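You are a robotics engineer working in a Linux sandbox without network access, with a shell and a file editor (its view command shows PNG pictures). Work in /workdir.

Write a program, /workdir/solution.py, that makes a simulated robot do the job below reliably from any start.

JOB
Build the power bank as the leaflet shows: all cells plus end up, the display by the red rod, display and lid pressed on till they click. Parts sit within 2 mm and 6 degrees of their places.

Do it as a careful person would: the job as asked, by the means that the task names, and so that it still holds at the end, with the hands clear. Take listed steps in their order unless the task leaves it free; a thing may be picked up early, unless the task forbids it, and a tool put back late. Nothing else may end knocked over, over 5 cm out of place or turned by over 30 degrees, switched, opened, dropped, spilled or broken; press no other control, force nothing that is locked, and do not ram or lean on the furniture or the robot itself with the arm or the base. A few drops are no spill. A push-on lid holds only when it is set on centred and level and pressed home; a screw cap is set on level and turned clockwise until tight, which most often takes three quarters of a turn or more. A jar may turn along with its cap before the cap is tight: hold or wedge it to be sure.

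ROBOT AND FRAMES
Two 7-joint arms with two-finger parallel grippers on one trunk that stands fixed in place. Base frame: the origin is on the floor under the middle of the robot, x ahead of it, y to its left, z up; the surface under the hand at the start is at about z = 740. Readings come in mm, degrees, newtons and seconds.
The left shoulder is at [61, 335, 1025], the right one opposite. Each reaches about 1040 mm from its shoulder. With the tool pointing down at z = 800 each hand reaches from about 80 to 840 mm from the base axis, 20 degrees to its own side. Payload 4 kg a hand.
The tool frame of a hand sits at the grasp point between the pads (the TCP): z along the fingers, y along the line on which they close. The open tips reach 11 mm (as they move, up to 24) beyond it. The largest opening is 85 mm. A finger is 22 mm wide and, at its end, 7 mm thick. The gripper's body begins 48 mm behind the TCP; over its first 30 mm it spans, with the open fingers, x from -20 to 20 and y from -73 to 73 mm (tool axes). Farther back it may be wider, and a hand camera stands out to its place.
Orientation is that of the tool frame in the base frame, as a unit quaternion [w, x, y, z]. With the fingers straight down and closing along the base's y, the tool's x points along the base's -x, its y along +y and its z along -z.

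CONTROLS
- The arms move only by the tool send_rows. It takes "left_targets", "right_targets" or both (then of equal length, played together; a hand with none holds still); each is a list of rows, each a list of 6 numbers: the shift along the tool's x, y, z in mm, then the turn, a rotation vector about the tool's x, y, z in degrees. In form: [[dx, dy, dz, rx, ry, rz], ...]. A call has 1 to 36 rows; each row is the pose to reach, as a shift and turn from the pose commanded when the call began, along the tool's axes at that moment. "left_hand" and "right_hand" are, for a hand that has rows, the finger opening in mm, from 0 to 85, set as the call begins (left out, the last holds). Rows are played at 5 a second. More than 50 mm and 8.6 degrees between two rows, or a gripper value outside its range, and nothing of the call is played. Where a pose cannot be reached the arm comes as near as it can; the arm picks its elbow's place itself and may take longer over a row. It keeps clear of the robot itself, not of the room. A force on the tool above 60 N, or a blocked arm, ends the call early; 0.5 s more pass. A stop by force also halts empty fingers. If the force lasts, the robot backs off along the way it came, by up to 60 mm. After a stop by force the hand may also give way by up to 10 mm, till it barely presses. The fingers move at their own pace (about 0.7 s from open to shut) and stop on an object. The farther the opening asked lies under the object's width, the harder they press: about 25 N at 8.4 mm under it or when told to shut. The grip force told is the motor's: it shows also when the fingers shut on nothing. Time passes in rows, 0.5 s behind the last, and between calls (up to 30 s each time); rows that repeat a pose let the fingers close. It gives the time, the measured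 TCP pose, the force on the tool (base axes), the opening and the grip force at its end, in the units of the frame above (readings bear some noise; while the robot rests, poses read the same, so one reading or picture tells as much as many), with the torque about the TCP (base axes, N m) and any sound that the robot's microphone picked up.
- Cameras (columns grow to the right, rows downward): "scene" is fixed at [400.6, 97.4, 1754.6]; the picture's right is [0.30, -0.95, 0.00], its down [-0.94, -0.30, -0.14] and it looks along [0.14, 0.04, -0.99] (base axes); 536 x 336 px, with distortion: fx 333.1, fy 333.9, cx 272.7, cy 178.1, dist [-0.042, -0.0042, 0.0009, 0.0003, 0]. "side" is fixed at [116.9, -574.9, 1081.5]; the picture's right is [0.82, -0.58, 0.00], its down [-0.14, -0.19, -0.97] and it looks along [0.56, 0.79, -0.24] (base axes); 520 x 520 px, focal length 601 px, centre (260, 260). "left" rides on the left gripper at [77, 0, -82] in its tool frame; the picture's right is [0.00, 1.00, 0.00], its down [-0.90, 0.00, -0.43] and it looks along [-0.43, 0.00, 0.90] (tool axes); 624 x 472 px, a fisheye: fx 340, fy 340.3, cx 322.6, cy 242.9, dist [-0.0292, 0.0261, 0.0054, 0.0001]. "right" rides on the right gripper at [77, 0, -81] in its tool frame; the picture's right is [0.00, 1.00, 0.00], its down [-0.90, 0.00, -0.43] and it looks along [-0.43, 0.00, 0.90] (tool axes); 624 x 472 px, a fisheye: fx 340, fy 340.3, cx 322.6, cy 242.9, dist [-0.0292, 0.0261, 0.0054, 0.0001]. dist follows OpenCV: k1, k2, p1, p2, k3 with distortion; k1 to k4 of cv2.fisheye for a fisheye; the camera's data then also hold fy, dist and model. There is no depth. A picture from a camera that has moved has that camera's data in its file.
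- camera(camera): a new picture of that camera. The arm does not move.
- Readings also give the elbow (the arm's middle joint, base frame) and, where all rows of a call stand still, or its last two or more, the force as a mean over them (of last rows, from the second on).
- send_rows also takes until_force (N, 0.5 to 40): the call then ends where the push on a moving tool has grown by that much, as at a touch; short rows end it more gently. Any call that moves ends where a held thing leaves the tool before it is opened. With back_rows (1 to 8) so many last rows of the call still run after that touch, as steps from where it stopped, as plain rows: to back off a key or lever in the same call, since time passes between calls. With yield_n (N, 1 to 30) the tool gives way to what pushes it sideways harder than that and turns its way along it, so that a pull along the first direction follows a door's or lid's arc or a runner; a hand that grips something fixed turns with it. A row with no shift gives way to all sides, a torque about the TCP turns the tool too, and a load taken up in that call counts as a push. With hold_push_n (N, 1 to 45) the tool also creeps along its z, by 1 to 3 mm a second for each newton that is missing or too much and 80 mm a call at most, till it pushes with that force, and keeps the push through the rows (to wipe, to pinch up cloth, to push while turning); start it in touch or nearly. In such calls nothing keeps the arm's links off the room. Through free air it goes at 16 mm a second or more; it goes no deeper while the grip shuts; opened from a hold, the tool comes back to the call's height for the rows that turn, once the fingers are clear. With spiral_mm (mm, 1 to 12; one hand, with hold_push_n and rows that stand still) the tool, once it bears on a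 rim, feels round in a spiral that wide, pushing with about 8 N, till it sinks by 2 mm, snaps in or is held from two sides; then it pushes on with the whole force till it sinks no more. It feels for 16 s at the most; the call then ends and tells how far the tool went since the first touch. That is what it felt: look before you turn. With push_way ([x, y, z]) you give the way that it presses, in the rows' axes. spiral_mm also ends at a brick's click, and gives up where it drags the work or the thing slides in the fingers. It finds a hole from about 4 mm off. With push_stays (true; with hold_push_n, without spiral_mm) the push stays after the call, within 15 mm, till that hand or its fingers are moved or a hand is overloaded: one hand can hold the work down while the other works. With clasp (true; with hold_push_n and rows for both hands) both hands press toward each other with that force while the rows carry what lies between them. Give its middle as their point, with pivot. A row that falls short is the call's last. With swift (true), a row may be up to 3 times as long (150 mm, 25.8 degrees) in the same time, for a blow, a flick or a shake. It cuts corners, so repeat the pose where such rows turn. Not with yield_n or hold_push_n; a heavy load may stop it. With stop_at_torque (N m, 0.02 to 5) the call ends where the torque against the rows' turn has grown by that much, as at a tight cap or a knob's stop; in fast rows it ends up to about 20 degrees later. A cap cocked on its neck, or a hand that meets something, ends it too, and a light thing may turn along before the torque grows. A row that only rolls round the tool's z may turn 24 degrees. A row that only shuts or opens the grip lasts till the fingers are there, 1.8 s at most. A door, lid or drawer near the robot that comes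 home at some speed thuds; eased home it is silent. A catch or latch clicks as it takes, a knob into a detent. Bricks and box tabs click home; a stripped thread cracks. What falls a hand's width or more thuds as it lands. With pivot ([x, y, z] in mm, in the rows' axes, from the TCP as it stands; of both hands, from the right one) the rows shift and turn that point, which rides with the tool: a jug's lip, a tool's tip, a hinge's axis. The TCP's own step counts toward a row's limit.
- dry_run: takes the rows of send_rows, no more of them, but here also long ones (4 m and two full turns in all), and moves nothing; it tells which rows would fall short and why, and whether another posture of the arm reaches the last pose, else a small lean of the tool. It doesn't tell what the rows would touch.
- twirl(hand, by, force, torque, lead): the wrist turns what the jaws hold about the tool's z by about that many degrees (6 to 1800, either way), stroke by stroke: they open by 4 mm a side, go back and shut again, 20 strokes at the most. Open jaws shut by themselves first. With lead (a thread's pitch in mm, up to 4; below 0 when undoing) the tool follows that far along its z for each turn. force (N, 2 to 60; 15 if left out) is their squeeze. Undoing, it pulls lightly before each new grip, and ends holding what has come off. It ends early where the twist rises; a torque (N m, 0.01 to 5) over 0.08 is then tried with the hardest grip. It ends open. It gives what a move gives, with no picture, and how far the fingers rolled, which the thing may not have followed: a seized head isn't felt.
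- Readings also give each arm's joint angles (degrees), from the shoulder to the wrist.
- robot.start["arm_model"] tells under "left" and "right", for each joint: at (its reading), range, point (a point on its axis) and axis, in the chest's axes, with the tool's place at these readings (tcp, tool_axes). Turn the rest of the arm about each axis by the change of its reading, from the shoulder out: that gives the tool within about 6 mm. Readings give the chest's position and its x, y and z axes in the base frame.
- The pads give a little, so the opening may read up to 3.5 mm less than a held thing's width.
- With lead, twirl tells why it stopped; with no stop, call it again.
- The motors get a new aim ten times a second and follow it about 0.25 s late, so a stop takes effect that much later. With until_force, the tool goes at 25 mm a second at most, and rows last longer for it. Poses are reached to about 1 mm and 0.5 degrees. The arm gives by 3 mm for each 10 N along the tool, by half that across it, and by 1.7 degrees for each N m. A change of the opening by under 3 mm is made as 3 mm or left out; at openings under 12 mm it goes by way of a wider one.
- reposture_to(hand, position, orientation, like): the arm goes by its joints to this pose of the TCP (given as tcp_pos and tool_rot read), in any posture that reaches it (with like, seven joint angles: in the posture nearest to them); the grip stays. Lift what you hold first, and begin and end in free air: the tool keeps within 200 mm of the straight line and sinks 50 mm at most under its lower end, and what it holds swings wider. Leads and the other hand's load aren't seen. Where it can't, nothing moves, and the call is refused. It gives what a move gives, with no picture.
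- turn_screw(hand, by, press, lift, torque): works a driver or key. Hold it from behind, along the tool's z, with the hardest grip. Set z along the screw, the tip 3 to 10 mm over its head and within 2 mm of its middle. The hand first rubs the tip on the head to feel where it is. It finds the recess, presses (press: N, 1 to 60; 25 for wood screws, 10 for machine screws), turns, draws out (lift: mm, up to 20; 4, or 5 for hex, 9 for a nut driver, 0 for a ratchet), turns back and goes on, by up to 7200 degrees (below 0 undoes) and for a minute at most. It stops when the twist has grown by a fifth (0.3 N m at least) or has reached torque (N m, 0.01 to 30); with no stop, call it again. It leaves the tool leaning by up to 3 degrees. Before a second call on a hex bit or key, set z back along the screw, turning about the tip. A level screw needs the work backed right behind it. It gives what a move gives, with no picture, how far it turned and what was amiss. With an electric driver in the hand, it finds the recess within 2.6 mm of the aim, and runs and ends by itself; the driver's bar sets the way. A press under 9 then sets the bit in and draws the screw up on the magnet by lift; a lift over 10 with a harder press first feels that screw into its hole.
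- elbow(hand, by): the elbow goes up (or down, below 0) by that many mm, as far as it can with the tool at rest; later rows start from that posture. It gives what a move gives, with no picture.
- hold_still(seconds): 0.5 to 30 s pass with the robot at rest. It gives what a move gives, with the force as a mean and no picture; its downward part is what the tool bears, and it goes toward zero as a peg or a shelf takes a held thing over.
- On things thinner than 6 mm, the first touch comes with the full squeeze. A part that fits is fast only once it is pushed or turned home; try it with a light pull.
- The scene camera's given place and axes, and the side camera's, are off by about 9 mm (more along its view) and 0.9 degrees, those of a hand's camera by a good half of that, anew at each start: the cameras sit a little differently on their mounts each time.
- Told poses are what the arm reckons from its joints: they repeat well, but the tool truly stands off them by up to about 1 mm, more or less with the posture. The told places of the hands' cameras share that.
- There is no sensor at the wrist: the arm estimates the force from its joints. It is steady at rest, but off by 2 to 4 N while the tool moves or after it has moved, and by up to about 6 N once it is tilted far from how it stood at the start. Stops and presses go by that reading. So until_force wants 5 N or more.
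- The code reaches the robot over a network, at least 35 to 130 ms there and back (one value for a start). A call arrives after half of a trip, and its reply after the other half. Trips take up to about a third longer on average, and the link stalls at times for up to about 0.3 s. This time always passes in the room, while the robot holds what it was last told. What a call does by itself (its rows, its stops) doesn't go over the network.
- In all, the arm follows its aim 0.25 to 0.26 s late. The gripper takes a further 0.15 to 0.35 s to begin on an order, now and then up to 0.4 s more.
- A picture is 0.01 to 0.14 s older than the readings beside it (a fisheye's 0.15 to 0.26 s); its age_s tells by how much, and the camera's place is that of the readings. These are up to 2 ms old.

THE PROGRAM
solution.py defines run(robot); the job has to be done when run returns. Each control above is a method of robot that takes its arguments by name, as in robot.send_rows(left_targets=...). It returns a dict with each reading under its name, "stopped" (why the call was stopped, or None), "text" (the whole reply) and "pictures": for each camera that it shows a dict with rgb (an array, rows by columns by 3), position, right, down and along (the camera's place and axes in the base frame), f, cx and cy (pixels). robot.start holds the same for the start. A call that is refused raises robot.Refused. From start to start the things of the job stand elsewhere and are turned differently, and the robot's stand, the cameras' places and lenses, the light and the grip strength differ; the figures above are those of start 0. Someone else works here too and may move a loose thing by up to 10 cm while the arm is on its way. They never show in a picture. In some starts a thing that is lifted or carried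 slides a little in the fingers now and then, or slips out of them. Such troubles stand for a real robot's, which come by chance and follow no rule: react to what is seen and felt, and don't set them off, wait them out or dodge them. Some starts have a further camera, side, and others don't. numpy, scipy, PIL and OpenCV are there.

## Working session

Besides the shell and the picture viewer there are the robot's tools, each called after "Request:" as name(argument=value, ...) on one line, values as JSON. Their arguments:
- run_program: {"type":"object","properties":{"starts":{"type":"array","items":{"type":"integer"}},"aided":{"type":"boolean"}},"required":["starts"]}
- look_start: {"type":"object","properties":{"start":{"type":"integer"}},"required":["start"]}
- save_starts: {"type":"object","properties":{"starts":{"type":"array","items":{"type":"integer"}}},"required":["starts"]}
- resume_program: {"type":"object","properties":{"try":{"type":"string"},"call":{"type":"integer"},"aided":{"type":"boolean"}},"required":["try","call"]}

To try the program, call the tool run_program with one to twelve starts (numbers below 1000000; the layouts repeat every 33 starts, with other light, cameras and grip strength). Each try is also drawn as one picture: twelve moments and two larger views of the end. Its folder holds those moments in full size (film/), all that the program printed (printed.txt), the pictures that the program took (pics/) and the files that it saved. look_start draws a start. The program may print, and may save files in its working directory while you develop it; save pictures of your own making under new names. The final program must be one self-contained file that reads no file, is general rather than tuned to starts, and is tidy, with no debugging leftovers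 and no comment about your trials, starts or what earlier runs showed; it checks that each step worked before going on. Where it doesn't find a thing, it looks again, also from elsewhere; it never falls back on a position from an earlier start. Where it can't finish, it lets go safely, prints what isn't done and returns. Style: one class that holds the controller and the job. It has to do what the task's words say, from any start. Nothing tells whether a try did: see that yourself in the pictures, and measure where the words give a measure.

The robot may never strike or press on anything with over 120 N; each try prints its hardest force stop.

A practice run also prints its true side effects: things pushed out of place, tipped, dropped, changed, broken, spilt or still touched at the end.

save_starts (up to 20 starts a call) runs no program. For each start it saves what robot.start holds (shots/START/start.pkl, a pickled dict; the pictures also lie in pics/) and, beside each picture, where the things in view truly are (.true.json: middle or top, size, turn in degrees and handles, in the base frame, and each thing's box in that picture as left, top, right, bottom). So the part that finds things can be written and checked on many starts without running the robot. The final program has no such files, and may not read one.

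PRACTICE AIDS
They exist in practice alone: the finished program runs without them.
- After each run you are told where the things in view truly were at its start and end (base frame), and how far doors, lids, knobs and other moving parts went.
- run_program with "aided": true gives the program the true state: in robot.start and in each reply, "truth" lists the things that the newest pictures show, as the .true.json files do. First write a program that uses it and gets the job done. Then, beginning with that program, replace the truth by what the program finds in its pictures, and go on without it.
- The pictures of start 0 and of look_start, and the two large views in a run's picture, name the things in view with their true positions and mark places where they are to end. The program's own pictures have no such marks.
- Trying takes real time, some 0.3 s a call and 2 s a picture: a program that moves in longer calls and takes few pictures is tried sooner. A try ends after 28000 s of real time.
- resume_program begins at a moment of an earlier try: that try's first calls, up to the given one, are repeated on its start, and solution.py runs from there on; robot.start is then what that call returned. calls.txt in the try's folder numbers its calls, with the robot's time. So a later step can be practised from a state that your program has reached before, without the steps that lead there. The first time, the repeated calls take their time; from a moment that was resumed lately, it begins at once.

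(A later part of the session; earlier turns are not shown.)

```bash
cd /workdir; sed -n 650,821p runs/046_start465/log.txt | cut -c1-220
```

```text
  mv r call 470 t 906 [ 42.26   0.66 109.82 179.86] e [ 0.2 -0.1  0.4]    F [-1.5, -0.8, 2.7] o 16.0  load [41.98  0.78 83.43 -0.07 -0.11 -0.01]
  mv r call 471 t 907 [ 42.36   0.86 110.62 179.86] e [ 0.06  0.12 -0.48]    F [-1.5, -0.9, 1.9] o 26.0  load None
  mv r call 473 t 909 [ 42.16   0.56 160.62 179.86] e [ 0.27 -0.13 -0.34]    F [0.5, -0.2, 1.2] o 26.0  load None
  mv r call 475 t 912 [ 42.36  -0.04 118.52 179.78] e [-0.36 -0.04 -0.  ] 9   F [0.5, -1.5, 2.5] o 0.0  load None
  mv r call 476 t 918 [ 41.26   1.06 113.02 179.78] e [  2.14   2.75 -27.5 ] 22 STOP  F [0.2, -1.6, 4.4] o 0.0 snap load None
  mv r call 477 t 919 [ 40.26   0.86 162.12 179.78] e [ 0.99 -0.21  0.91]    F [-0.9, -1.3, 0.3] o 0.0  load None
  FELT display True
PLAN 11 button call 477 ('button', 'right', (0, 0, 0, 0), 0, 'cost 0.0', 'direct') 0s
  view 103 t 926
    fit button sc 0.49 n 60 pose [322.12 180.2  -10.52   0.     0.01  -0.01] d [ 0.53  0.38 -0.02 -0.01  0.01 -0.  ]
    fit button sc 0.49 n 60 pose [322.06 180.23 -10.55   0.     0.    -0.01] d [ 0.48  0.4  -0.02 -0.01  0.01 -0.  ]
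  REVIEW button True [321.13 180.71 -10.5    0.    -0.     0.  ] sc 0.51 st 0.01
  mv r call 482 t 932 [320.54 180.58  34.22  30.2 ] e [-0.58 -0.17 -0.  ] 9   F [1.4, -1.5, 0.6] o 26.0  load None
  view 104 t 934
    fit button sc 0.48 n 62 pose [322.04 180.23 -10.58   0.     0.02   0.01] d [ 0.91 -0.48 -0.08  0.01  0.02 -0.  ]
  mv r call 485 t 935 [320.54 180.98  17.12  30.2 ] e [-0.37 -0.52 -0.32] 9   F [0.2, -0.5, 1.7] o 26.0  load None
  mv r call 486 t 937 [320.64 180.78  17.42  30.04] e [-0.39 -0.3  -0.62]    F [-0.4, -0.3, 0.7] o 12.0  load None
  mv r call 487 t 938 [320.64 180.78  17.22  30.04] e [-0.39 -0.3  -0.42]    F [-0.4, -0.3, 0.6] o 12.0  load None
  view 105 t 939
    fit button sc 0.44 n 30 pose [ 321.27  181.16  -10.65 -149.87   -0.02    0.04] d [-0.35 -0.04 -0.15  0.    0.    0.  ]
  HAND button [-0.35 -0.04 -0.15  0.    0.    0.  ] 
  mv r call 492 t 951 [  18.41   48.78  104.02 -179.87] e [-6.31  3.95 19.4 ]  STOP stopped in row 16 (right hand): the held thing left the tool; the commanded pose is now the measured one F [0.5, -1.8, 1.6] o 0.0  load 
PRINT Setback: the button slipped out of the fingers
  mv r call 493 t 952 [  18.41   48.58  104.02 -179.87] e [ 0.   -0.2  -0.01]    F [0.7, -1.7, 1.5] o 10.0  load None
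  mv r call 495 t 954 [  18.71   48.98  154.82 -179.88] e [-0.33  0.18 -0.5 ]    F [0.1, -1.7, 0.6] o 10.0  load None
  view 106 t 959
  view 107 t 962
  view 108 t 966
  view 109 t 969
  mv l call 509 t 975 [-106.35  101.25  203.16   80.73] e [ 0.66 -0.9   1.84]    F [0.4, -0.9, -1.4] o 85.2  load None
  view 110 t 976
  view 111 t 979
  view 112 t 983
  view 113 t 986
    fit sleeve sc 0.69 n 1937 pose [-150.53  127.71  -11.01   15.57   -0.02    0.14] d [-0.27  0.19 -0.51  0.14 -0.02 -0.03]
    fit sleeve sc 0.69 n 1939 pose [-150.49  127.74  -11.16   15.58   -0.03    0.17] d [-0.23  0.21 -0.2   0.07 -0.01 -0.01]
    fit lid sc 0.72 n 1566 pose [-319.7   -77.71  -11.34 -140.24    0.13   -0.19] d [-0.18  0.08 -0.84 -0.19  0.13 -0.02]
    fit lid sc 0.59 n 1566 pose [-319.64  -77.67  -11.4    39.77   -0.01    0.3 ] d [ 0.25 -0.09 -0.9   0.3  -0.01 -0.01]
    fit lid sc 0.73 n 1567 pose [-319.76  -77.69  -11.48 -140.24    0.13   -0.57] d [-0.15  0.03 -0.34 -0.21  0.05 -0.01]
STOCK 33s
    sleeve True [-150.53  127.71  -11.01   15.57   -0.02    0.14] sc 0.69 st 0.01 m 0.00
    lid True [-319.76  -77.69  -11.48 -140.24    0.13   -0.57] sc 0.73 st 0.01 m 0.00
    button True [ 17.37  63.63 -10.57  -0.     0.    -0.03] sc 0.56 st 0.00 m 1.16
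PLAN 11 button call 520 ('button', 'left', (0, 0, 0, 0), 0, 'cost 0.0', 'direct') 0s
  view 114 t 1019
    fit button sc 0.57 n 61 pose [ 17.22  64.07 -10.51  -0.    -0.01  -0.02] d [-0.16  0.44 -0.01 -0.02 -0.01 -0.  ]
    fit button sc 0.59 n 61 pose [ 17.22  64.07 -10.58  -0.    -0.01  -0.05] d [-0.16  0.45 -0.01 -0.02 -0.01 -0.  ]
  REVIEW button True [ 17.22  64.07 -10.58  -0.    -0.01  -0.05] sc 0.59 st 0.00
  mv l call 525 t 1026 [16.23 64.33 33.66 90.02] e [ 0.23 -0.98  0.49] 9   F [0.6, -1.7, 1.0] o 26.0  load None
  view 115 t 1027
    fit button sc 0.62 n 60 pose [ 17.4   64.24 -10.63  -0.    -0.02  -0.07] d [ 0.18  0.16 -0.05 -0.02 -0.01 -0.  ]
  mv l call 528 t 1028 [16.83 64.33 16.76 90.02] e [ 0.23 -0.38 -0.05] 9   F [1.1, -1.8, 0.6] o 26.0  load None
  mv l call 529 t 1030 [17.03 64.33 16.86 90.02] e [ 0.23 -0.18 -0.15]    F [1.2, -1.8, 0.3] o 11.6  load None
  mv l call 530 t 1031 [17.03 64.33 16.86 90.02] e [ 0.23 -0.18 -0.15]    F [1.2, -1.8, 0.3] o 11.6  load None
  view 116 t 1032
    fit button sc 0.49 n 24 pose [ 17.03  63.48 -10.4  -89.93  -0.11  -0.05] d [ 0.54  0.02  0.19 -0.    0.04  0.  ]
  HAND button [ 0.54  0.02  0.19 -0.    0.04  0.  ] 
  view 117 t 1040
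    fit button sc 0.19 n 30 pose [11.66 43.94 95.53 -0.03  0.01 -0.19] d [-0.01 -0.   -0.07 -0.    0.01 -0.  ]
    fit button sc 0.31 n 30 pose [11.63 43.96 92.38 -0.03 -0.13 -0.2 ] d [-0.03  0.02 -0.72 -0.01 -0.13  0.  ]
    fit button sc 0.31 n 30 pose [11.59 43.96 88.94 -0.03 -0.35 -0.2 ] d [-0.07  0.02 -1.67 -0.01 -0.35  0.  ]
    fit button sc 0.32 n 30 pose [11.67 43.92 88.31 -0.03  0.06 -0.18] d [ 0.01 -0.02  0.21  0.01  0.05 -0.  ]
    fit button sc 0.30 n 30 pose [11.75 43.92 87.76 -0.03  0.45 -0.18] d [ 0.09 -0.03  2.15  0.01  0.45 -0.  ]
    fit button sc 0.18 n 30 pose [11.67 43.94 83.17 -0.03  0.   -0.19] d [ 0.   -0.    0.07  0.    0.   -0.  ]
    fit button sc 0.10 n 32 pose [11.66 43.94 80.59 -0.03  0.   -0.19] d [-0.    0.   -0.01 -0.   -0.    0.  ]
  HAND button [-0.03  0.03 -3.22 -0.01 -0.13  0.  ] 
    fit jig sc 0.76 n 243 pose [ 0.    0.03 -0.07  0.04 -0.    0.  ] d [ 0.    0.03 -0.07  0.   -0.    0.04]
    fit control board sc 0.75 n 266 pose [-0.44  0.56 75.84 -0.09  0.03  0.05] d [-0.43  0.54  0.21  0.05  0.04 -0.13]
  mv l call 538 t 1046 [ 11.17   1.11 112.46 179.97] e [-0.29  0.63 -2.65] 6 STOP  F [0.2, -1.6, -1.1] o 12.0  load [11.83  1.25 81.98 -0.03  0.07  0.15]
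  LOWER button (np.float64(1.0),) True
  mv l call 539 t 1047 [ 11.17   1.11 112.46 179.97] e [0. 0. 0.]    F [0.4, -1.7, -1.5] o 22.4  load None
  mv l call 541 t 1049 [ 10.87   1.11 162.76 179.97] e [ 0.1   0.15 -0.25]    F [-1.4, -1.9, -2.3] o 22.4  load None
  mv l call 542 t 1051 [ 10.87   1.21 162.56 179.97] e [0.07 0.2  0.04]    F [-1.5, -2.0, -2.3] o 85.2  load None
  view 118 t 1052
    fit jig sc 0.87 n 298 pose [-0.1  -0.15 -0.12 -0.01 -0.    0.  ] d [-0.1  -0.15 -0.12  0.   -0.   -0.01]
    fit button sc 0.21 n 61 pose [11.89 -0.11 80.58 -0.01 -0.    0.  ] d [ 0.01  0.04 -0.01  0.    0.   -0.  ]
    fit button sc 0.25 n 61 pose [11.96 -0.09 83.67 -0.01 -0.   -0.  ] d [ 0.07  0.06  0.08 -0.    0.    0.  ]
    fit button sc 0.35 n 61 pose [11.87  0.04 86.53 -0.01 -0.01 -0.02] d [-0.02  0.19 -0.06 -0.02 -0.    0.  ]
    fit button sc 0.46 n 61 pose [11.74 -0.04 89.41 -0.01 -0.01 -0.  ] d [-0.15  0.11 -0.17 -0.   -0.01  0.  ]
  SEATED button False
PRINT Setback: the button does not sit in its place
  mv l call 545 t 1053 [ 10.87   1.11 162.56 179.97] e [0.07 0.1  0.03]    F [-1.5, -2.0, -2.2] o 85.2  load None
  mv l call 547 t 1055 [ 10.87   1.31 212.76 179.97] e [ 0.1   0.4  -0.22]    F [0.4, -2.2, -3.3] o 85.2  load None
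  view 119 t 1060
  view 120 t 1063
  view 121 t 1067
  view 122 t 1070
  mv r call 561 t 1076 [122.16  92.48 201.72 119.38] e [-0.52 -1.58  0.73]    F [-0.4, -1.2, 0.5] o 85.2  load None
  view 123 t 1077
  view 124 t 1080
  view 125 t 1084
  view 126 t 1087
    fit sleeve sc 0.65 n 1929 pose [-150.61  127.75  -10.76   15.59    0.04    0.17] d [-0.07  0.06 -0.26  0.17  0.04  0.03]
    fit sleeve sc 0.65 n 1931 pose [-150.62  127.78  -10.92   15.6     0.04    0.2 ] d [-0.06  0.09  0.08  0.06  0.06  0.04]
    fit lid sc 0.71 n 1566 pose [-319.67  -77.57  -11.23 -140.23    0.03   -0.35] d [-0.15 -0.03 -0.73 -0.35  0.03  0.  ]
    fit lid sc 0.58 n 1566 pose [-319.69  -77.59  -11.29   39.77   -0.01    0.45] d [ 0.12  0.04 -0.79  0.45 -0.01  0.  ]
    fit lid sc 0.72 n 1567 pose [-319.8   -77.48  -11.43 -140.23   -0.05   -1.55] d [-0.11 -0.19  0.04 -0.97 -0.19  0.  ]
STOCK 54s
    sleeve True [-150.61  127.75  -10.76   15.59    0.04    0.17] sc 0.65 st 0.01 m 0.00
    lid True [-319.8   -77.48  -11.43 -140.23   -0.05   -1.55] sc 0.72 st 0.01 m 0.00
  view 127 t 1120
  view 128 t 1124
  view 129 t 1127
  view 130 t 1130
  view 131 t 1136
  view 132 t 1140
  view 133 t 1143
  view 134 t 1146
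    fit sleeve sc 0.65 n 1929 pose [-150.61  127.75  -10.76   15.59    0.04    0.17] d [-0.   -0.   -0.26  0.17  0.04  0.  ]
    fit sleeve sc 0.65 n 1930 pose [-150.64  127.77  -10.85   15.6     0.05    0.2 ] d [-0.02  0.02 -0.09  0.02  0.02  0.  ]
    fit lid sc 0.72 n 1566 pose [-319.67  -77.72  -11.07 -140.25    0.17    0.06] d [ 0.06  0.27 -0.57  0.06  0.17 -0.02]
    fit lid sc 0.58 n 1566 pose [-319.69  -77.76  -10.99   39.75   -0.11   -0.09] d [-0.1  -0.28 -0.49 -0.09 -0.11 -0.02]
    fit lid sc 0.72 n 1566 pose [-319.7   -77.68  -11.24 -140.25    0.3    -0.21] d [ 0.05  0.22  0.2   1.34  0.35 -0.02]
STOCK 39s
    sleeve True [-150.61  127.75  -10.76   15.59    0.04    0.17] sc 0.65 st 0.01 m 0.00
    lid True [-319.7   -77.68  -11.24 -140.25    0.3    -0.21] sc 0.72 st 0.01 m 0.00
    button False [-521.55  245.04   -9.33  100.99   83.99 -170.14] sc 0.57 st 0.09 m 0.94
PLAN 11 button call 597 ('button', 'left', (1, -2.5, 45, 0), 0, 'cost 30.3', ('detour', array([ 90. , 100. ,  -6.2,   0. ,   0. ,   0. ]))) 1s
  view 135 t 1180
    fit button sc 0.45 n 64 pose [-518.61  244.59   -9.49   91.19   83.99  177.76] d [ 0.    3.05  0.51 -2.25  0.01 -0.  ]
    fit button sc 0.48 n 64 pose [-518.33  244.67   -9.43  100.75   83.84 -171.05] d [-0.    3.21  0.44 -0.67  0.16 -0.  ]
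  REVIEW button True [-518.33  244.67   -9.43  100.75   83.84 -171.05] sc 0.48 st 0.09
  mv l call 602 t 1188 [-517.33  221.51   29.66   90.51] e [-0.3  -0.03  0.75] 9   F [1.7, 1.4, -0.8] o 26.0  load None
  view 136 t 1189
    fit button sc 0.46 n 64 pose [-518.4   244.93   -9.28  100.73   83.82 -171.05] d [-0.12 -0.07 -0.27  0.01  0.01 -0.  ]
  mv l call 605 t 1191 [-518.33  221.2     7.86   90.43] e [-0.03 -1.05  0.19] 9   F [0.5, 1.9, 0.4] o 26.0  load None
  mv l call 606 t 1192 [-516.23  221.31    8.16   90.51] e [0.26 1.05 0.01]    F [-0.4, 1.0, 0.4] o 10.0  load None
  mv l call 607 t 1194 [-517.23  220.91    8.16   90.51] e [ 0.01  0.04 -0.27]    F [1.1, 1.7, -0.5] o 0.0  load None
PRINT Setback: the fingers missed the button
  mv l call 608 t 1195 [-517.23  220.81    8.16   90.51] e [-0.05  0.04 -0.35]    F [0.9, 1.5, -0.4] o 10.0  load None
  view 137 t 1203
  view 138 t 1206
  mv l call 617 t 1208 [-291.37 -109.78  205.06  102.53] e [-0.82  0.94 -0.06]    F [-0.3, 0.6, -0.2] o 85.2  load None
  view 139 t 1209
  view 140 t 1212
  view 141 t 1220
  view 142 t 1223
  view 143 t 1226
  view 144 t 1230
    fit sleeve sc 0.68 n 1935 pose [-150.48  127.72  -10.68   15.52   -0.09    0.11] d [ 0.12 -0.06 -0.18  0.11 -0.09 -0.07]
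    fit sleeve sc 0.67 n 1935 pose [-150.48  127.75  -10.77   15.53   -0.09    0.14] d [ 0.13 -0.03 -0.01 -0.03 -0.13 -0.06]
    fit lid sc 0.71 n 1566 pose [-319.61  -77.66  -10.91 -140.27    0.09   -0.32] d [-0.08  0.04 -0.41 -0.32  0.09 -0.01]
    fit lid sc 0.56 n 1566 pose [-319.5   -77.63  -10.92   39.73    0.04    0.33] d [ 0.19 -0.08 -0.42  0.33  0.04 -0.02]
    fit lid sc 0.71 n 1566 pose [-319.69  -77.7   -11.08 -140.26    0.21   -0.53] d [ 0.01  0.02  0.15 -0.32 -0.09 -0.  ]
STOCK 57s
    sleeve True [-150.48  127.72  -10.68   15.52   -0.09    0.11] sc 0.68 st 0.00 m 0.00
    lid True [-319.69  -77.7   -11.08 -140.26    0.21   -0.53] sc 0.71 st 0.00 m 0.00
  mv r call 636 t 1262 [ 129.69 -270.53  205.02  144.35] e [-1.09  0.66 -0.02]    F [0.6, -0.2, 1.3] o 85.2  load None
  view 145 t 1263
  view 146 t 1266
  view 147 t 1269
  view 148 t 1273
  view 149 t 1278
  view 150 t 1282
  view 151 t 1286
  view 152 t 1289
    fit sleeve sc 0.68 n 1935 pose [-150.48  127.73  -10.68   15.52   -0.09    0.11] d [ 0.    0.   -0.18  0.11 -0.09 -0.  ]
    fit sleeve sc 0.68 n 1935 pose [-150.43  127.76  -10.75   15.54   -0.13    0.13] d [ 0.06  0.02 -0.07  0.02 -0.04  0.01]
    fit lid sc 0.75 n 1566 pose [-319.7   -77.85  -10.78 -140.24    0.13   -0.03] d [ 0.09  0.11 -0.28 -0.03  0.13  0.02]
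    fit lid sc 0.59 n 1566 pose [-319.69  -77.85  -10.72   39.75   -0.07    0.08] d [-0.09 -0.11 -0.22  0.08 -0.07  0.01]
    fit lid sc 0.75 n 1566 pose [-319.67  -77.84  -10.91 -140.23    0.26   -0.01] d [0.07 0.12 0.17 0.52 0.05 0.03]
STOCK 42s
    sleeve True [-150.48  127.73  -10.68   15.52   -0.09    0.11] sc 0.68 st 0.00 m 0.00
    lid True [-319.67  -77.84  -10.91 -140.23    0.26   -0.01] sc 0.75 st 0.01 m 0.00
    button False [-660.84  240.8    -9.4   176.     84.    178.72] sc 0.55 st 0.09 m 0.96
PLAN 11 button call 660 None 2s
PRINT Setback: there is no way to take the button
  mv l call 661 t 1320 [-484.66   58.78  204.96  116.37] e [ 0.06 -0.05 -0.18]    F [-1.3, 0.1, 0.8] o 85.2  load None
  mv l call 663 t 1322 [-485.06   58.58  255.26  116.37] e [ 0.04 -0.48 -0.22]    F [0.7, -2.0, 0.5] o 85.2  load None
PRINT Not fitted: button
PRINT Not fitted: sleeve
PRINT Not fitted: lid
```

```bash
cd /workdir/src; cat p1_base.py p1b_search.py
```

```text
"""Builds the power bank of the leaflet, part by part, guided by the hand cameras.

Poses are 4 x 4 matrices in mm. A part's frame has its origin in the middle of its
underside, z up and +x toward the end that belongs at the red rod.
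"""
import functools
import itertools
from types import SimpleNamespace

import cv2
import numpy as np
from numpy.linalg import inv, norm
from scipy.ndimage import gaussian_filter, label, map_coordinates, maximum_filter1d
from scipy.optimize import least_squares, linprog
from scipy.spatial.transform import Rotation


# ---------------------------------------------------------------- poses

def frame(xyz=(0, 0, 0), yaw=0.0, pitch=0.0, roll=0.0):
    pose = np.eye(4)
    pose[:3, :3] = Rotation.from_euler("ZYX", [yaw, pitch, roll], degrees=True).as_matrix()
    pose[:3, 3] = xyz
    return pose


def shift(x=0.0, y=0.0, z=0.0):
    pose = np.eye(4)
    pose[:3, 3] = x, y, z
    return pose


def from_row(row):
    """Pose of a shift and a rotation vector in degrees."""
    pose = shift(*row[:3])
    pose[:3, :3] = cv2.Rodrigues(np.radians(np.asarray(row[3:], float)))[0]
    return pose


def to_row(pose):
    return np.r_[pose[:3, 3], Rotation.from_matrix(pose[:3, :3]).as_rotvec(degrees=True)]


def apply(pose, points):
    return np.asarray(points, float) @ pose[:3, :3].T + pose[:3, 3]


def heading(pose):
    """Direction of a frame's x axis seen from above, robust to any lean of that axis."""
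    return np.degrees(np.arctan2(-pose[0, 1], pose[1, 1]))


def lean(pose):
    return np.degrees(np.arccos(np.clip(abs(pose[2, 2]), 0, 1)))


def wrap(angle):
    return (angle + 180) % 360 - 180


def pointing(xyz, yaw, tilt=0.0, roll=0.0):
    """Tool pose with the camera looking toward yaw and the fingers tilted that way."""
    return frame(xyz, yaw, -tilt, roll) @ np.diag([-1.0, 1.0, -1.0, 1.0])


# ---------------------------------------------------------------- the gripper

MOUNT = frame((77, 0, -81.5), pitch=-25.5) @ frame(yaw=90)
WRIST = 309.5
UPPER_ARM, FOREARM, REACH = 420.8, 314.3, 718
BENCH = 740


def tip_length(opening):
    """How far the finger tips stand beyond the TCP."""
    return -33 + np.sqrt(57.5 ** 2 - (opening / 2 - 5.7) ** 2)


def hand_boxes(opening):
    """Boxes (low corner, high corner) round the camera, the body and both fingers, in the tool frame."""
    half, tip = opening / 2, tip_length(opening)
    knuckle = 63 + 0.25 * half
    boxes = [((45, -25, -115), (102, 25, -66)), ((-45, -45, -200), (45, 45, -78)),
             ((-20, -knuckle, -100), (20, knuckle, tip - 80)), ((-20, -40, -80), (20, 40, -48))]
    for width, outer, back, front in ((11, half + 7.5, 16, 0), (11, half + 14, 38, 16), (20, half + 33, 55, 38),
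                                      (20, (half + 35 + knuckle) / 2, 68, 55), (20, knuckle - 4, 80, 68)):
        boxes.append(((-width, half, tip - back), (width, outer, tip - front)))
        boxes.append(((-width, -outer, tip - back), (width, -half, tip - front)))
    return np.array(boxes, float)


# ---------------------------------------------------------------- shapes

def slab(x, half_x, half_y, radius, low, high, edges=""):
    """A prism with rounded corners. Letters of edges: t top outline, b bottom outline,
    s upright silhouette, h rim of a hole, o hides what lies behind it."""
    return SimpleNamespace(x=x, half=np.array([half_x, half_y], float), radius=radius,
                           low=low, high=high, edges=edges)


def disc(x, radius, low, high, edges=""):
    return slab(x, radius, radius, radius, low, high, edges)


def outline(prism, spacing=1.5):
    """Points and outward normals round a prism, seen from above."""
    straight = prism.half - prism.radius
    count = max(2, int(np.ceil(2 * prism.radius / spacing)))
    points, normals = [], []
    for quarter, signs in enumerate(((1, 1), (-1, 1), (-1, -1), (1, -1))):
        angles = np.pi / 2 * (quarter + (np.arange(count) + 0.5) / count)
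        arc = np.c_[np.cos(angles), np.sin(angles)]
        along = quarter % 2
        steps = int(2 * straight[along] / spacing)
        normal = np.eye(2)[1 - along] * signs[1 - along]
        side = np.tile(normal * prism.half, (steps, 1))
        side[:, along] = straight[along] * (2 * (np.arange(steps) + 0.5) / max(steps, 1) - 1)
        points += [straight * signs + prism.radius * arc, side]
        normals += [arc, np.tile(normal, (steps, 1))]
    return np.vstack(points) + (prism.x, 0), np.vstack(normals)


def shape(*prisms):
    """Samples the level edges of the prisms once."""
    rows = []
    for index, prism in enumerate(prisms):
        points, normals = outline(prism)
        for letter, z, up in (("t", prism.high, 1), ("h", prism.high, 1), ("b", prism.low, -1)):
            if letter in prism.edges:
                rows.append(np.c_[points, np.full(len(points), z), normals,
                                  np.tile([up, letter != "h", index], (len(points), 1))])
    rows = np.vstack(rows)
    return SimpleNamespace(prisms=prisms, points=rows[:, :3], normals=rows[:, 3:5],
                           up=rows[:, 5], solid=rows[:, 6] > 0, owner=rows[:, 7])


def box_of(prism):
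    return np.array([(prism.x - prism.half[0], -prism.half[1], prism.low),
                     (prism.x + prism.half[0], prism.half[1], prism.high)])


def free_share(starts, ends, boxes):
    """The share of each way from start to end that lies before the boxes; 1 where it misses them."""
    way = ends - starts
    way[np.abs(way) < 1e-9] = 1e-9
    first, second = ((np.reshape(boxes, (-1, 2, 3))[:, corner, None] - starts) / way for corner in (0, 1))
    enter, leave = np.minimum(first, second).max(2), np.maximum(first, second).min(2)
    return np.where((enter < leave) & (leave > 0), enter, 1).min(0, initial=1)


def visible_edges(model, eye):
    """Points, tangents and prism numbers of the edges that an eye in the part's frame sees."""
    facing = np.sum(model.normals * (eye[:2] - model.points[:, :2]), 1) > 0
    seen = (facing & model.solid) | (model.up * (eye[2] - model.points[:, 2]) > 0)
    points, owners = [model.points[seen]], [model.owner[seen]]
    tangents = [np.c_[-model.normals[seen, 1], model.normals[seen, 0], np.zeros(seen.sum())]]
    for index, prism in enumerate(model.prisms):
        if "s" not in prism.edges:
            continue
        heights = np.arange(prism.low + 0.75, prism.high, 1.5)
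        for sx, sy, side in itertools.product((1, -1), repeat=3):
            centre = (prism.half - prism.radius) * (sx, sy) + (prism.x, 0)
            dx, dy = eye[:2] - centre
            ratio = prism.radius / max(np.hypot(dx, dy), 1e-6)
            angle = np.arctan2(dy, dx) + side * np.arccos(min(ratio, 1))
            normal = np.array([np.cos(angle), np.sin(angle)])
            if ratio < 1 and normal[0] * sx > 0 and normal[1] * sy > 0:
                points.append(np.c_[np.tile(centre + prism.radius * normal, (len(heights), 1)), heights])
                tangents.append(np.tile([0, 0, 1.0], (len(heights), 1)))
                owners.append(np.full(len(heights), index))
    points, tangents, owners = np.vstack(points), np.vstack(tangents), np.concatenate(owners)
    seen = np.ones(len(points), bool)
    for index, prism in enumerate(model.prisms):
        if "o" in prism.edges:
            seen &= (owners == index) | (free_share(points, eye, box_of(prism) + [[0.15], [-0.15]]) == 1)
    return points[seen], tangents[seen], owners[seen]


# ---------------------------------------------------------------- edge fitting

def project(view, points):
    """Pixels of points in the camera's frame (a fisheye)."""
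    fx, fy, cx, cy, k1, k2, k3, k4 = view.lens
    radius = np.hypot(points[..., 0], points[..., 1]) + 1e-9
    angle = np.arctan2(radius, points[..., 2])
    square = angle * angle
    scale = angle * (1 + square * (k1 + square * (k2 + square * (k3 + square * k4)))) / radius
    return np.stack([fx * points[..., 0] * scale + cx, fy * points[..., 1] * scale + cy], -1)


def in_sight(view, points, blockers=()):
    """Which base-frame points lie in the picture, clear of the hand and of (pose, box) blockers."""
    pixels = project(view, apply(inv(view.camera), points))
    rows, columns = view.image.shape[:2]
    seen = ((pixels > 6) & (pixels < (columns - 7, rows - 7))).all(1)
    for pose, boxes in ((view.tool, view.hand_boxes), *blockers):
        back = inv(pose)
        seen[seen] = free_share(apply(back, points[seen]), apply(back, view.camera[:3, 3]), boxes) == 1
    return seen


def nearest_edge(image, pixels, normals, reach):
    """Offset along each normal to the likeliest edge within reach, and that edge's contrast."""
    steps = np.arange(-reach - 1, reach + 1.01, 0.5)
    across = normals[:, ::-1] * (-1, 1)
    profile = 0
    for side in (-1, 0, 1):
        at = ((pixels + side * across)[:, None] + steps[:, None] * normals[:, None]).astype(np.float32)
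        profile = profile + cv2.remap(image, at, None, cv2.INTER_CUBIC, borderMode=cv2.BORDER_REPLICATE) / 3
    slope, steps = norm(profile[:, 2:] - profile[:, :-2], axis=2), steps[2:-2]
    before, middle, after = slope[:, :-2], slope[:, 1:-1], slope[:, 2:]
    merit = ((middle >= before) & (middle > after)) * np.sqrt(middle) * np.exp(-(steps / reach) ** 2)
    best = np.arange(len(pixels)), merit.argmax(1)
    bend = np.minimum(before[best] - 2 * middle[best] + after[best], -1e-6)
    offsets = steps[best[1]] + 0.5 * np.clip(0.5 * (before[best] - after[best]) / bend, -0.5, 0.5)
    return offsets, np.where(merit[best] > 0, middle[best], 0)


def match(view, model, pose, reach, blockers):
    """Pairs the model's visible edge points with edges in the picture."""
    to_camera = inv(view.camera) @ pose
    points, tangents, owners = visible_edges(model, inv(to_camera)[:3, 3])
    seen = in_sight(view, apply(pose, points), blockers)
    if seen.sum() < 4:
        return None
    points, tangents = points[seen], tangents[seen]
    pixels = project(view, apply(to_camera, points))
    along = project(view, apply(to_camera, points + 0.1 * tangents)) - pixels
    normals = along[:, ::-1] * (1, -1) / (norm(along, axis=1, keepdims=True) + 1e-12)
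    offsets, contrast = nearest_edge(view.image, pixels, normals, reach)
    pull = np.stack([np.sum((project(view, apply(to_camera, points + 0.01 * axis)) - pixels) * normals, 1)
                     for axis in np.eye(3)], 1) / 0.01
    return SimpleNamespace(view=view, points=points, owners=owners[seen], pixels=pixels, normals=normals,
                           offsets=offsets, contrast=contrast, weights=np.clip(contrast / 25, 0, 1) ** 2,
                           jacobian=np.c_[pull, np.radians(np.cross(points, pull))])


def fit(views, model, guess, spread, reaches=(4, 3, 3, 2, 2), blockers=(), pivot=(0, 0, 0), start=None):
    """Draws a model onto the edges in the views, beginning at the guess or at a start near it.

    spread tells how far the guess may be off at the pivot, as a row in the part's frame. The
    result has the pose and its score: the share of visible edge points that lie on an edge.
    """
    lever = np.eye(6)
    lever[:3, 3:] = np.radians(np.cross(pivot, np.eye(3)))
    stiffness = lever.T @ np.diag(1 / np.square(np.asarray(spread, float))) @ lever
    pose = guess if start is None else start
    for reach in reaches:
        matches = [m for m in (match(view, model, pose, reach, blockers) for view in views) if m]
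        if not matches:
            return SimpleNamespace(pose=guess, score=0.0, matches=[])
        jacobian, offsets, weights, contrast = (
            np.concatenate([getattr(m, name) for m in matches])
            for name in ("jacobian", "offsets", "weights", "contrast"))
        strayed, step = to_row(inv(guess) @ pose), np.zeros(6)
        for scale in reach / np.array([2, 3, 5, 6]):
            trust = weights / (1 + ((offsets - jacobian @ step) / scale) ** 2) ** 2
            step = np.linalg.solve(jacobian.T @ (jacobian * trust[:, None]) + stiffness,
                                   jacobian.T @ (trust * offsets) - stiffness @ strayed)
        pose = pose @ from_row(step)
    on_edge = np.exp(-((offsets - jacobian @ step) / 0.8) ** 2) * np.clip(contrast / 12, 0, 1)
    return SimpleNamespace(pose=pose, score=on_edge.mean(), matches=matches, guess=guess, spread=spread)


def improved(found, views, model, hops, blockers=()):
    """Hops a fit off look-alike edges for as long as that raises its score."""
    while found.score > 0.3:
        other = max((fit(views, model, found.guess, found.spread, (3, 2, 2), blockers,
                         start=found.pose @ shift(*(sign * np.array(hop))))
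                     for hop in hops for sign in (1, -1)), key=lambda other: other.score)
        if other.score < found.score + 0.02:
            break
        found = other
    return found


# ---------------------------------------------------------------- searching from above

def tint(colours):
    """Red and blue against green, as shares of the brightness."""
    return (colours[..., ::2] - colours[..., 1:2]) / (colours.sum(-1, keepdims=True) + 30)


def overhead(views, centre, half, step):
    """The views laid onto the level of centre and blended: edge directions and tint for each cell."""
    xs, ys = (centre[k] + step * np.arange(-int(half[k] / step), int(half[k] / step) + 1) for k in (0, 1))
    grid = np.stack(np.broadcast_arrays(xs[None], ys[:, None], centre[2]), -1)
    total, weights = 0, 0
    for view in views:
        coarse = grid[::4, ::4]
        rays = view.camera[:3, 3] - coarse
        weight = np.clip(rays[..., 2] / norm(rays, axis=-1) - 0.55, 0, 1) ** 2
        weight *= in_sight(view, coarse.reshape(-1, 3)).reshape(weight.shape)
        if not weight.any():
            continue
        weight = cv2.resize(cv2.erode(weight, np.ones((3, 3))), grid.shape[1::-1])[..., None]
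        pixels = project(view, apply(inv(view.camera), grid)).astype(np.float32)
        colours = cv2.remap(cv2.GaussianBlur(view.image, (0, 0), 0.45 * step), pixels, None, cv2.INTER_LINEAR)
        dx, dy = (cv2.Sobel(np.log(colours + 25), cv2.CV_32F, k, 1 - k) / 8 for k in (1, 0))
        direction = np.stack([dx * dx - dy * dy, 2 * dx * dy], -1).sum(2)
        direction /= (dx * dx + dy * dy).sum(2, keepdims=True) + 0.06 ** 2
        total, weights = total + weight * np.dstack([direction, tint(colours)]), weights + weight
    blend = np.zeros((len(ys), len(xs), 4)) + total / (weights + 1e-3)
    return SimpleNamespace(grid=grid, step=step, maps=cv2.GaussianBlur(blend.astype(np.float32), (0, 0), 0.7))


def scan(plan, points, normals, yaws):
    """How well an outline fits the plan's edges at each cell, at its best yaw, and that yaw."""
    size = int(norm(points, axis=1).max() / plan.step) + 2
    padded = np.pad(plan.maps[..., :2], ((size, size), (size, size), (0, 0)))
    best, best_yaw = np.full(plan.grid.shape[:2], -1.0), np.zeros(plan.grid.shape[:2])
    for yaw in yaws:
        turn = frame(yaw=yaw)[:2, :2]
        cells = np.rint(points @ turn.T / plan.step).astype(int) + size
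        angles = 2 * (np.arctan2(normals[:, 1], normals[:, 0]) + np.radians(yaw))
        kernel = np.zeros((2 * size + 1, 2 * size + 1, 2), np.float32)
        np.add.at(kernel, (cells[:, 1], cells[:, 0]), np.c_[np.cos(angles), np.sin(angles)] / len(points))
        score = cv2.matchTemplate(padded, kernel, cv2.TM_CCORR)
        best_yaw[score > best] = yaw
        best = np.maximum(best, score)
    return best, best_yaw


def peaks(plan, score, yaws, count, apart):
    """The best places of a scan that lie apart, as (score, pose)."""
    score, found = score.copy(), []
    for _ in range(count):
        cell = np.unravel_index(score.argmax(), score.shape)
        found.append((score[cell], frame(plan.grid[cell], yaws[cell])))
        cv2.circle(score, (int(cell[1]), int(cell[0])), int(apart / plan.step), -1, -1)
    return found


def colours_at(views, points):
    """Colours of base-frame points in the views that show them."""
    samples = [np.empty((0, 3))]
    for view in views:
        shown = points[in_sight(view, points)]
        columns, rows = np.rint(project(view, apply(inv(view.camera), shown))).astype(int).T
        samples.append(view.image[rows, columns])
    return np.vstack(samples)


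def tint_at(views, points):
    samples = colours_at(views, points)
    return tint(np.median(samples, 0)) if len(samples) else np.zeros(2)
```

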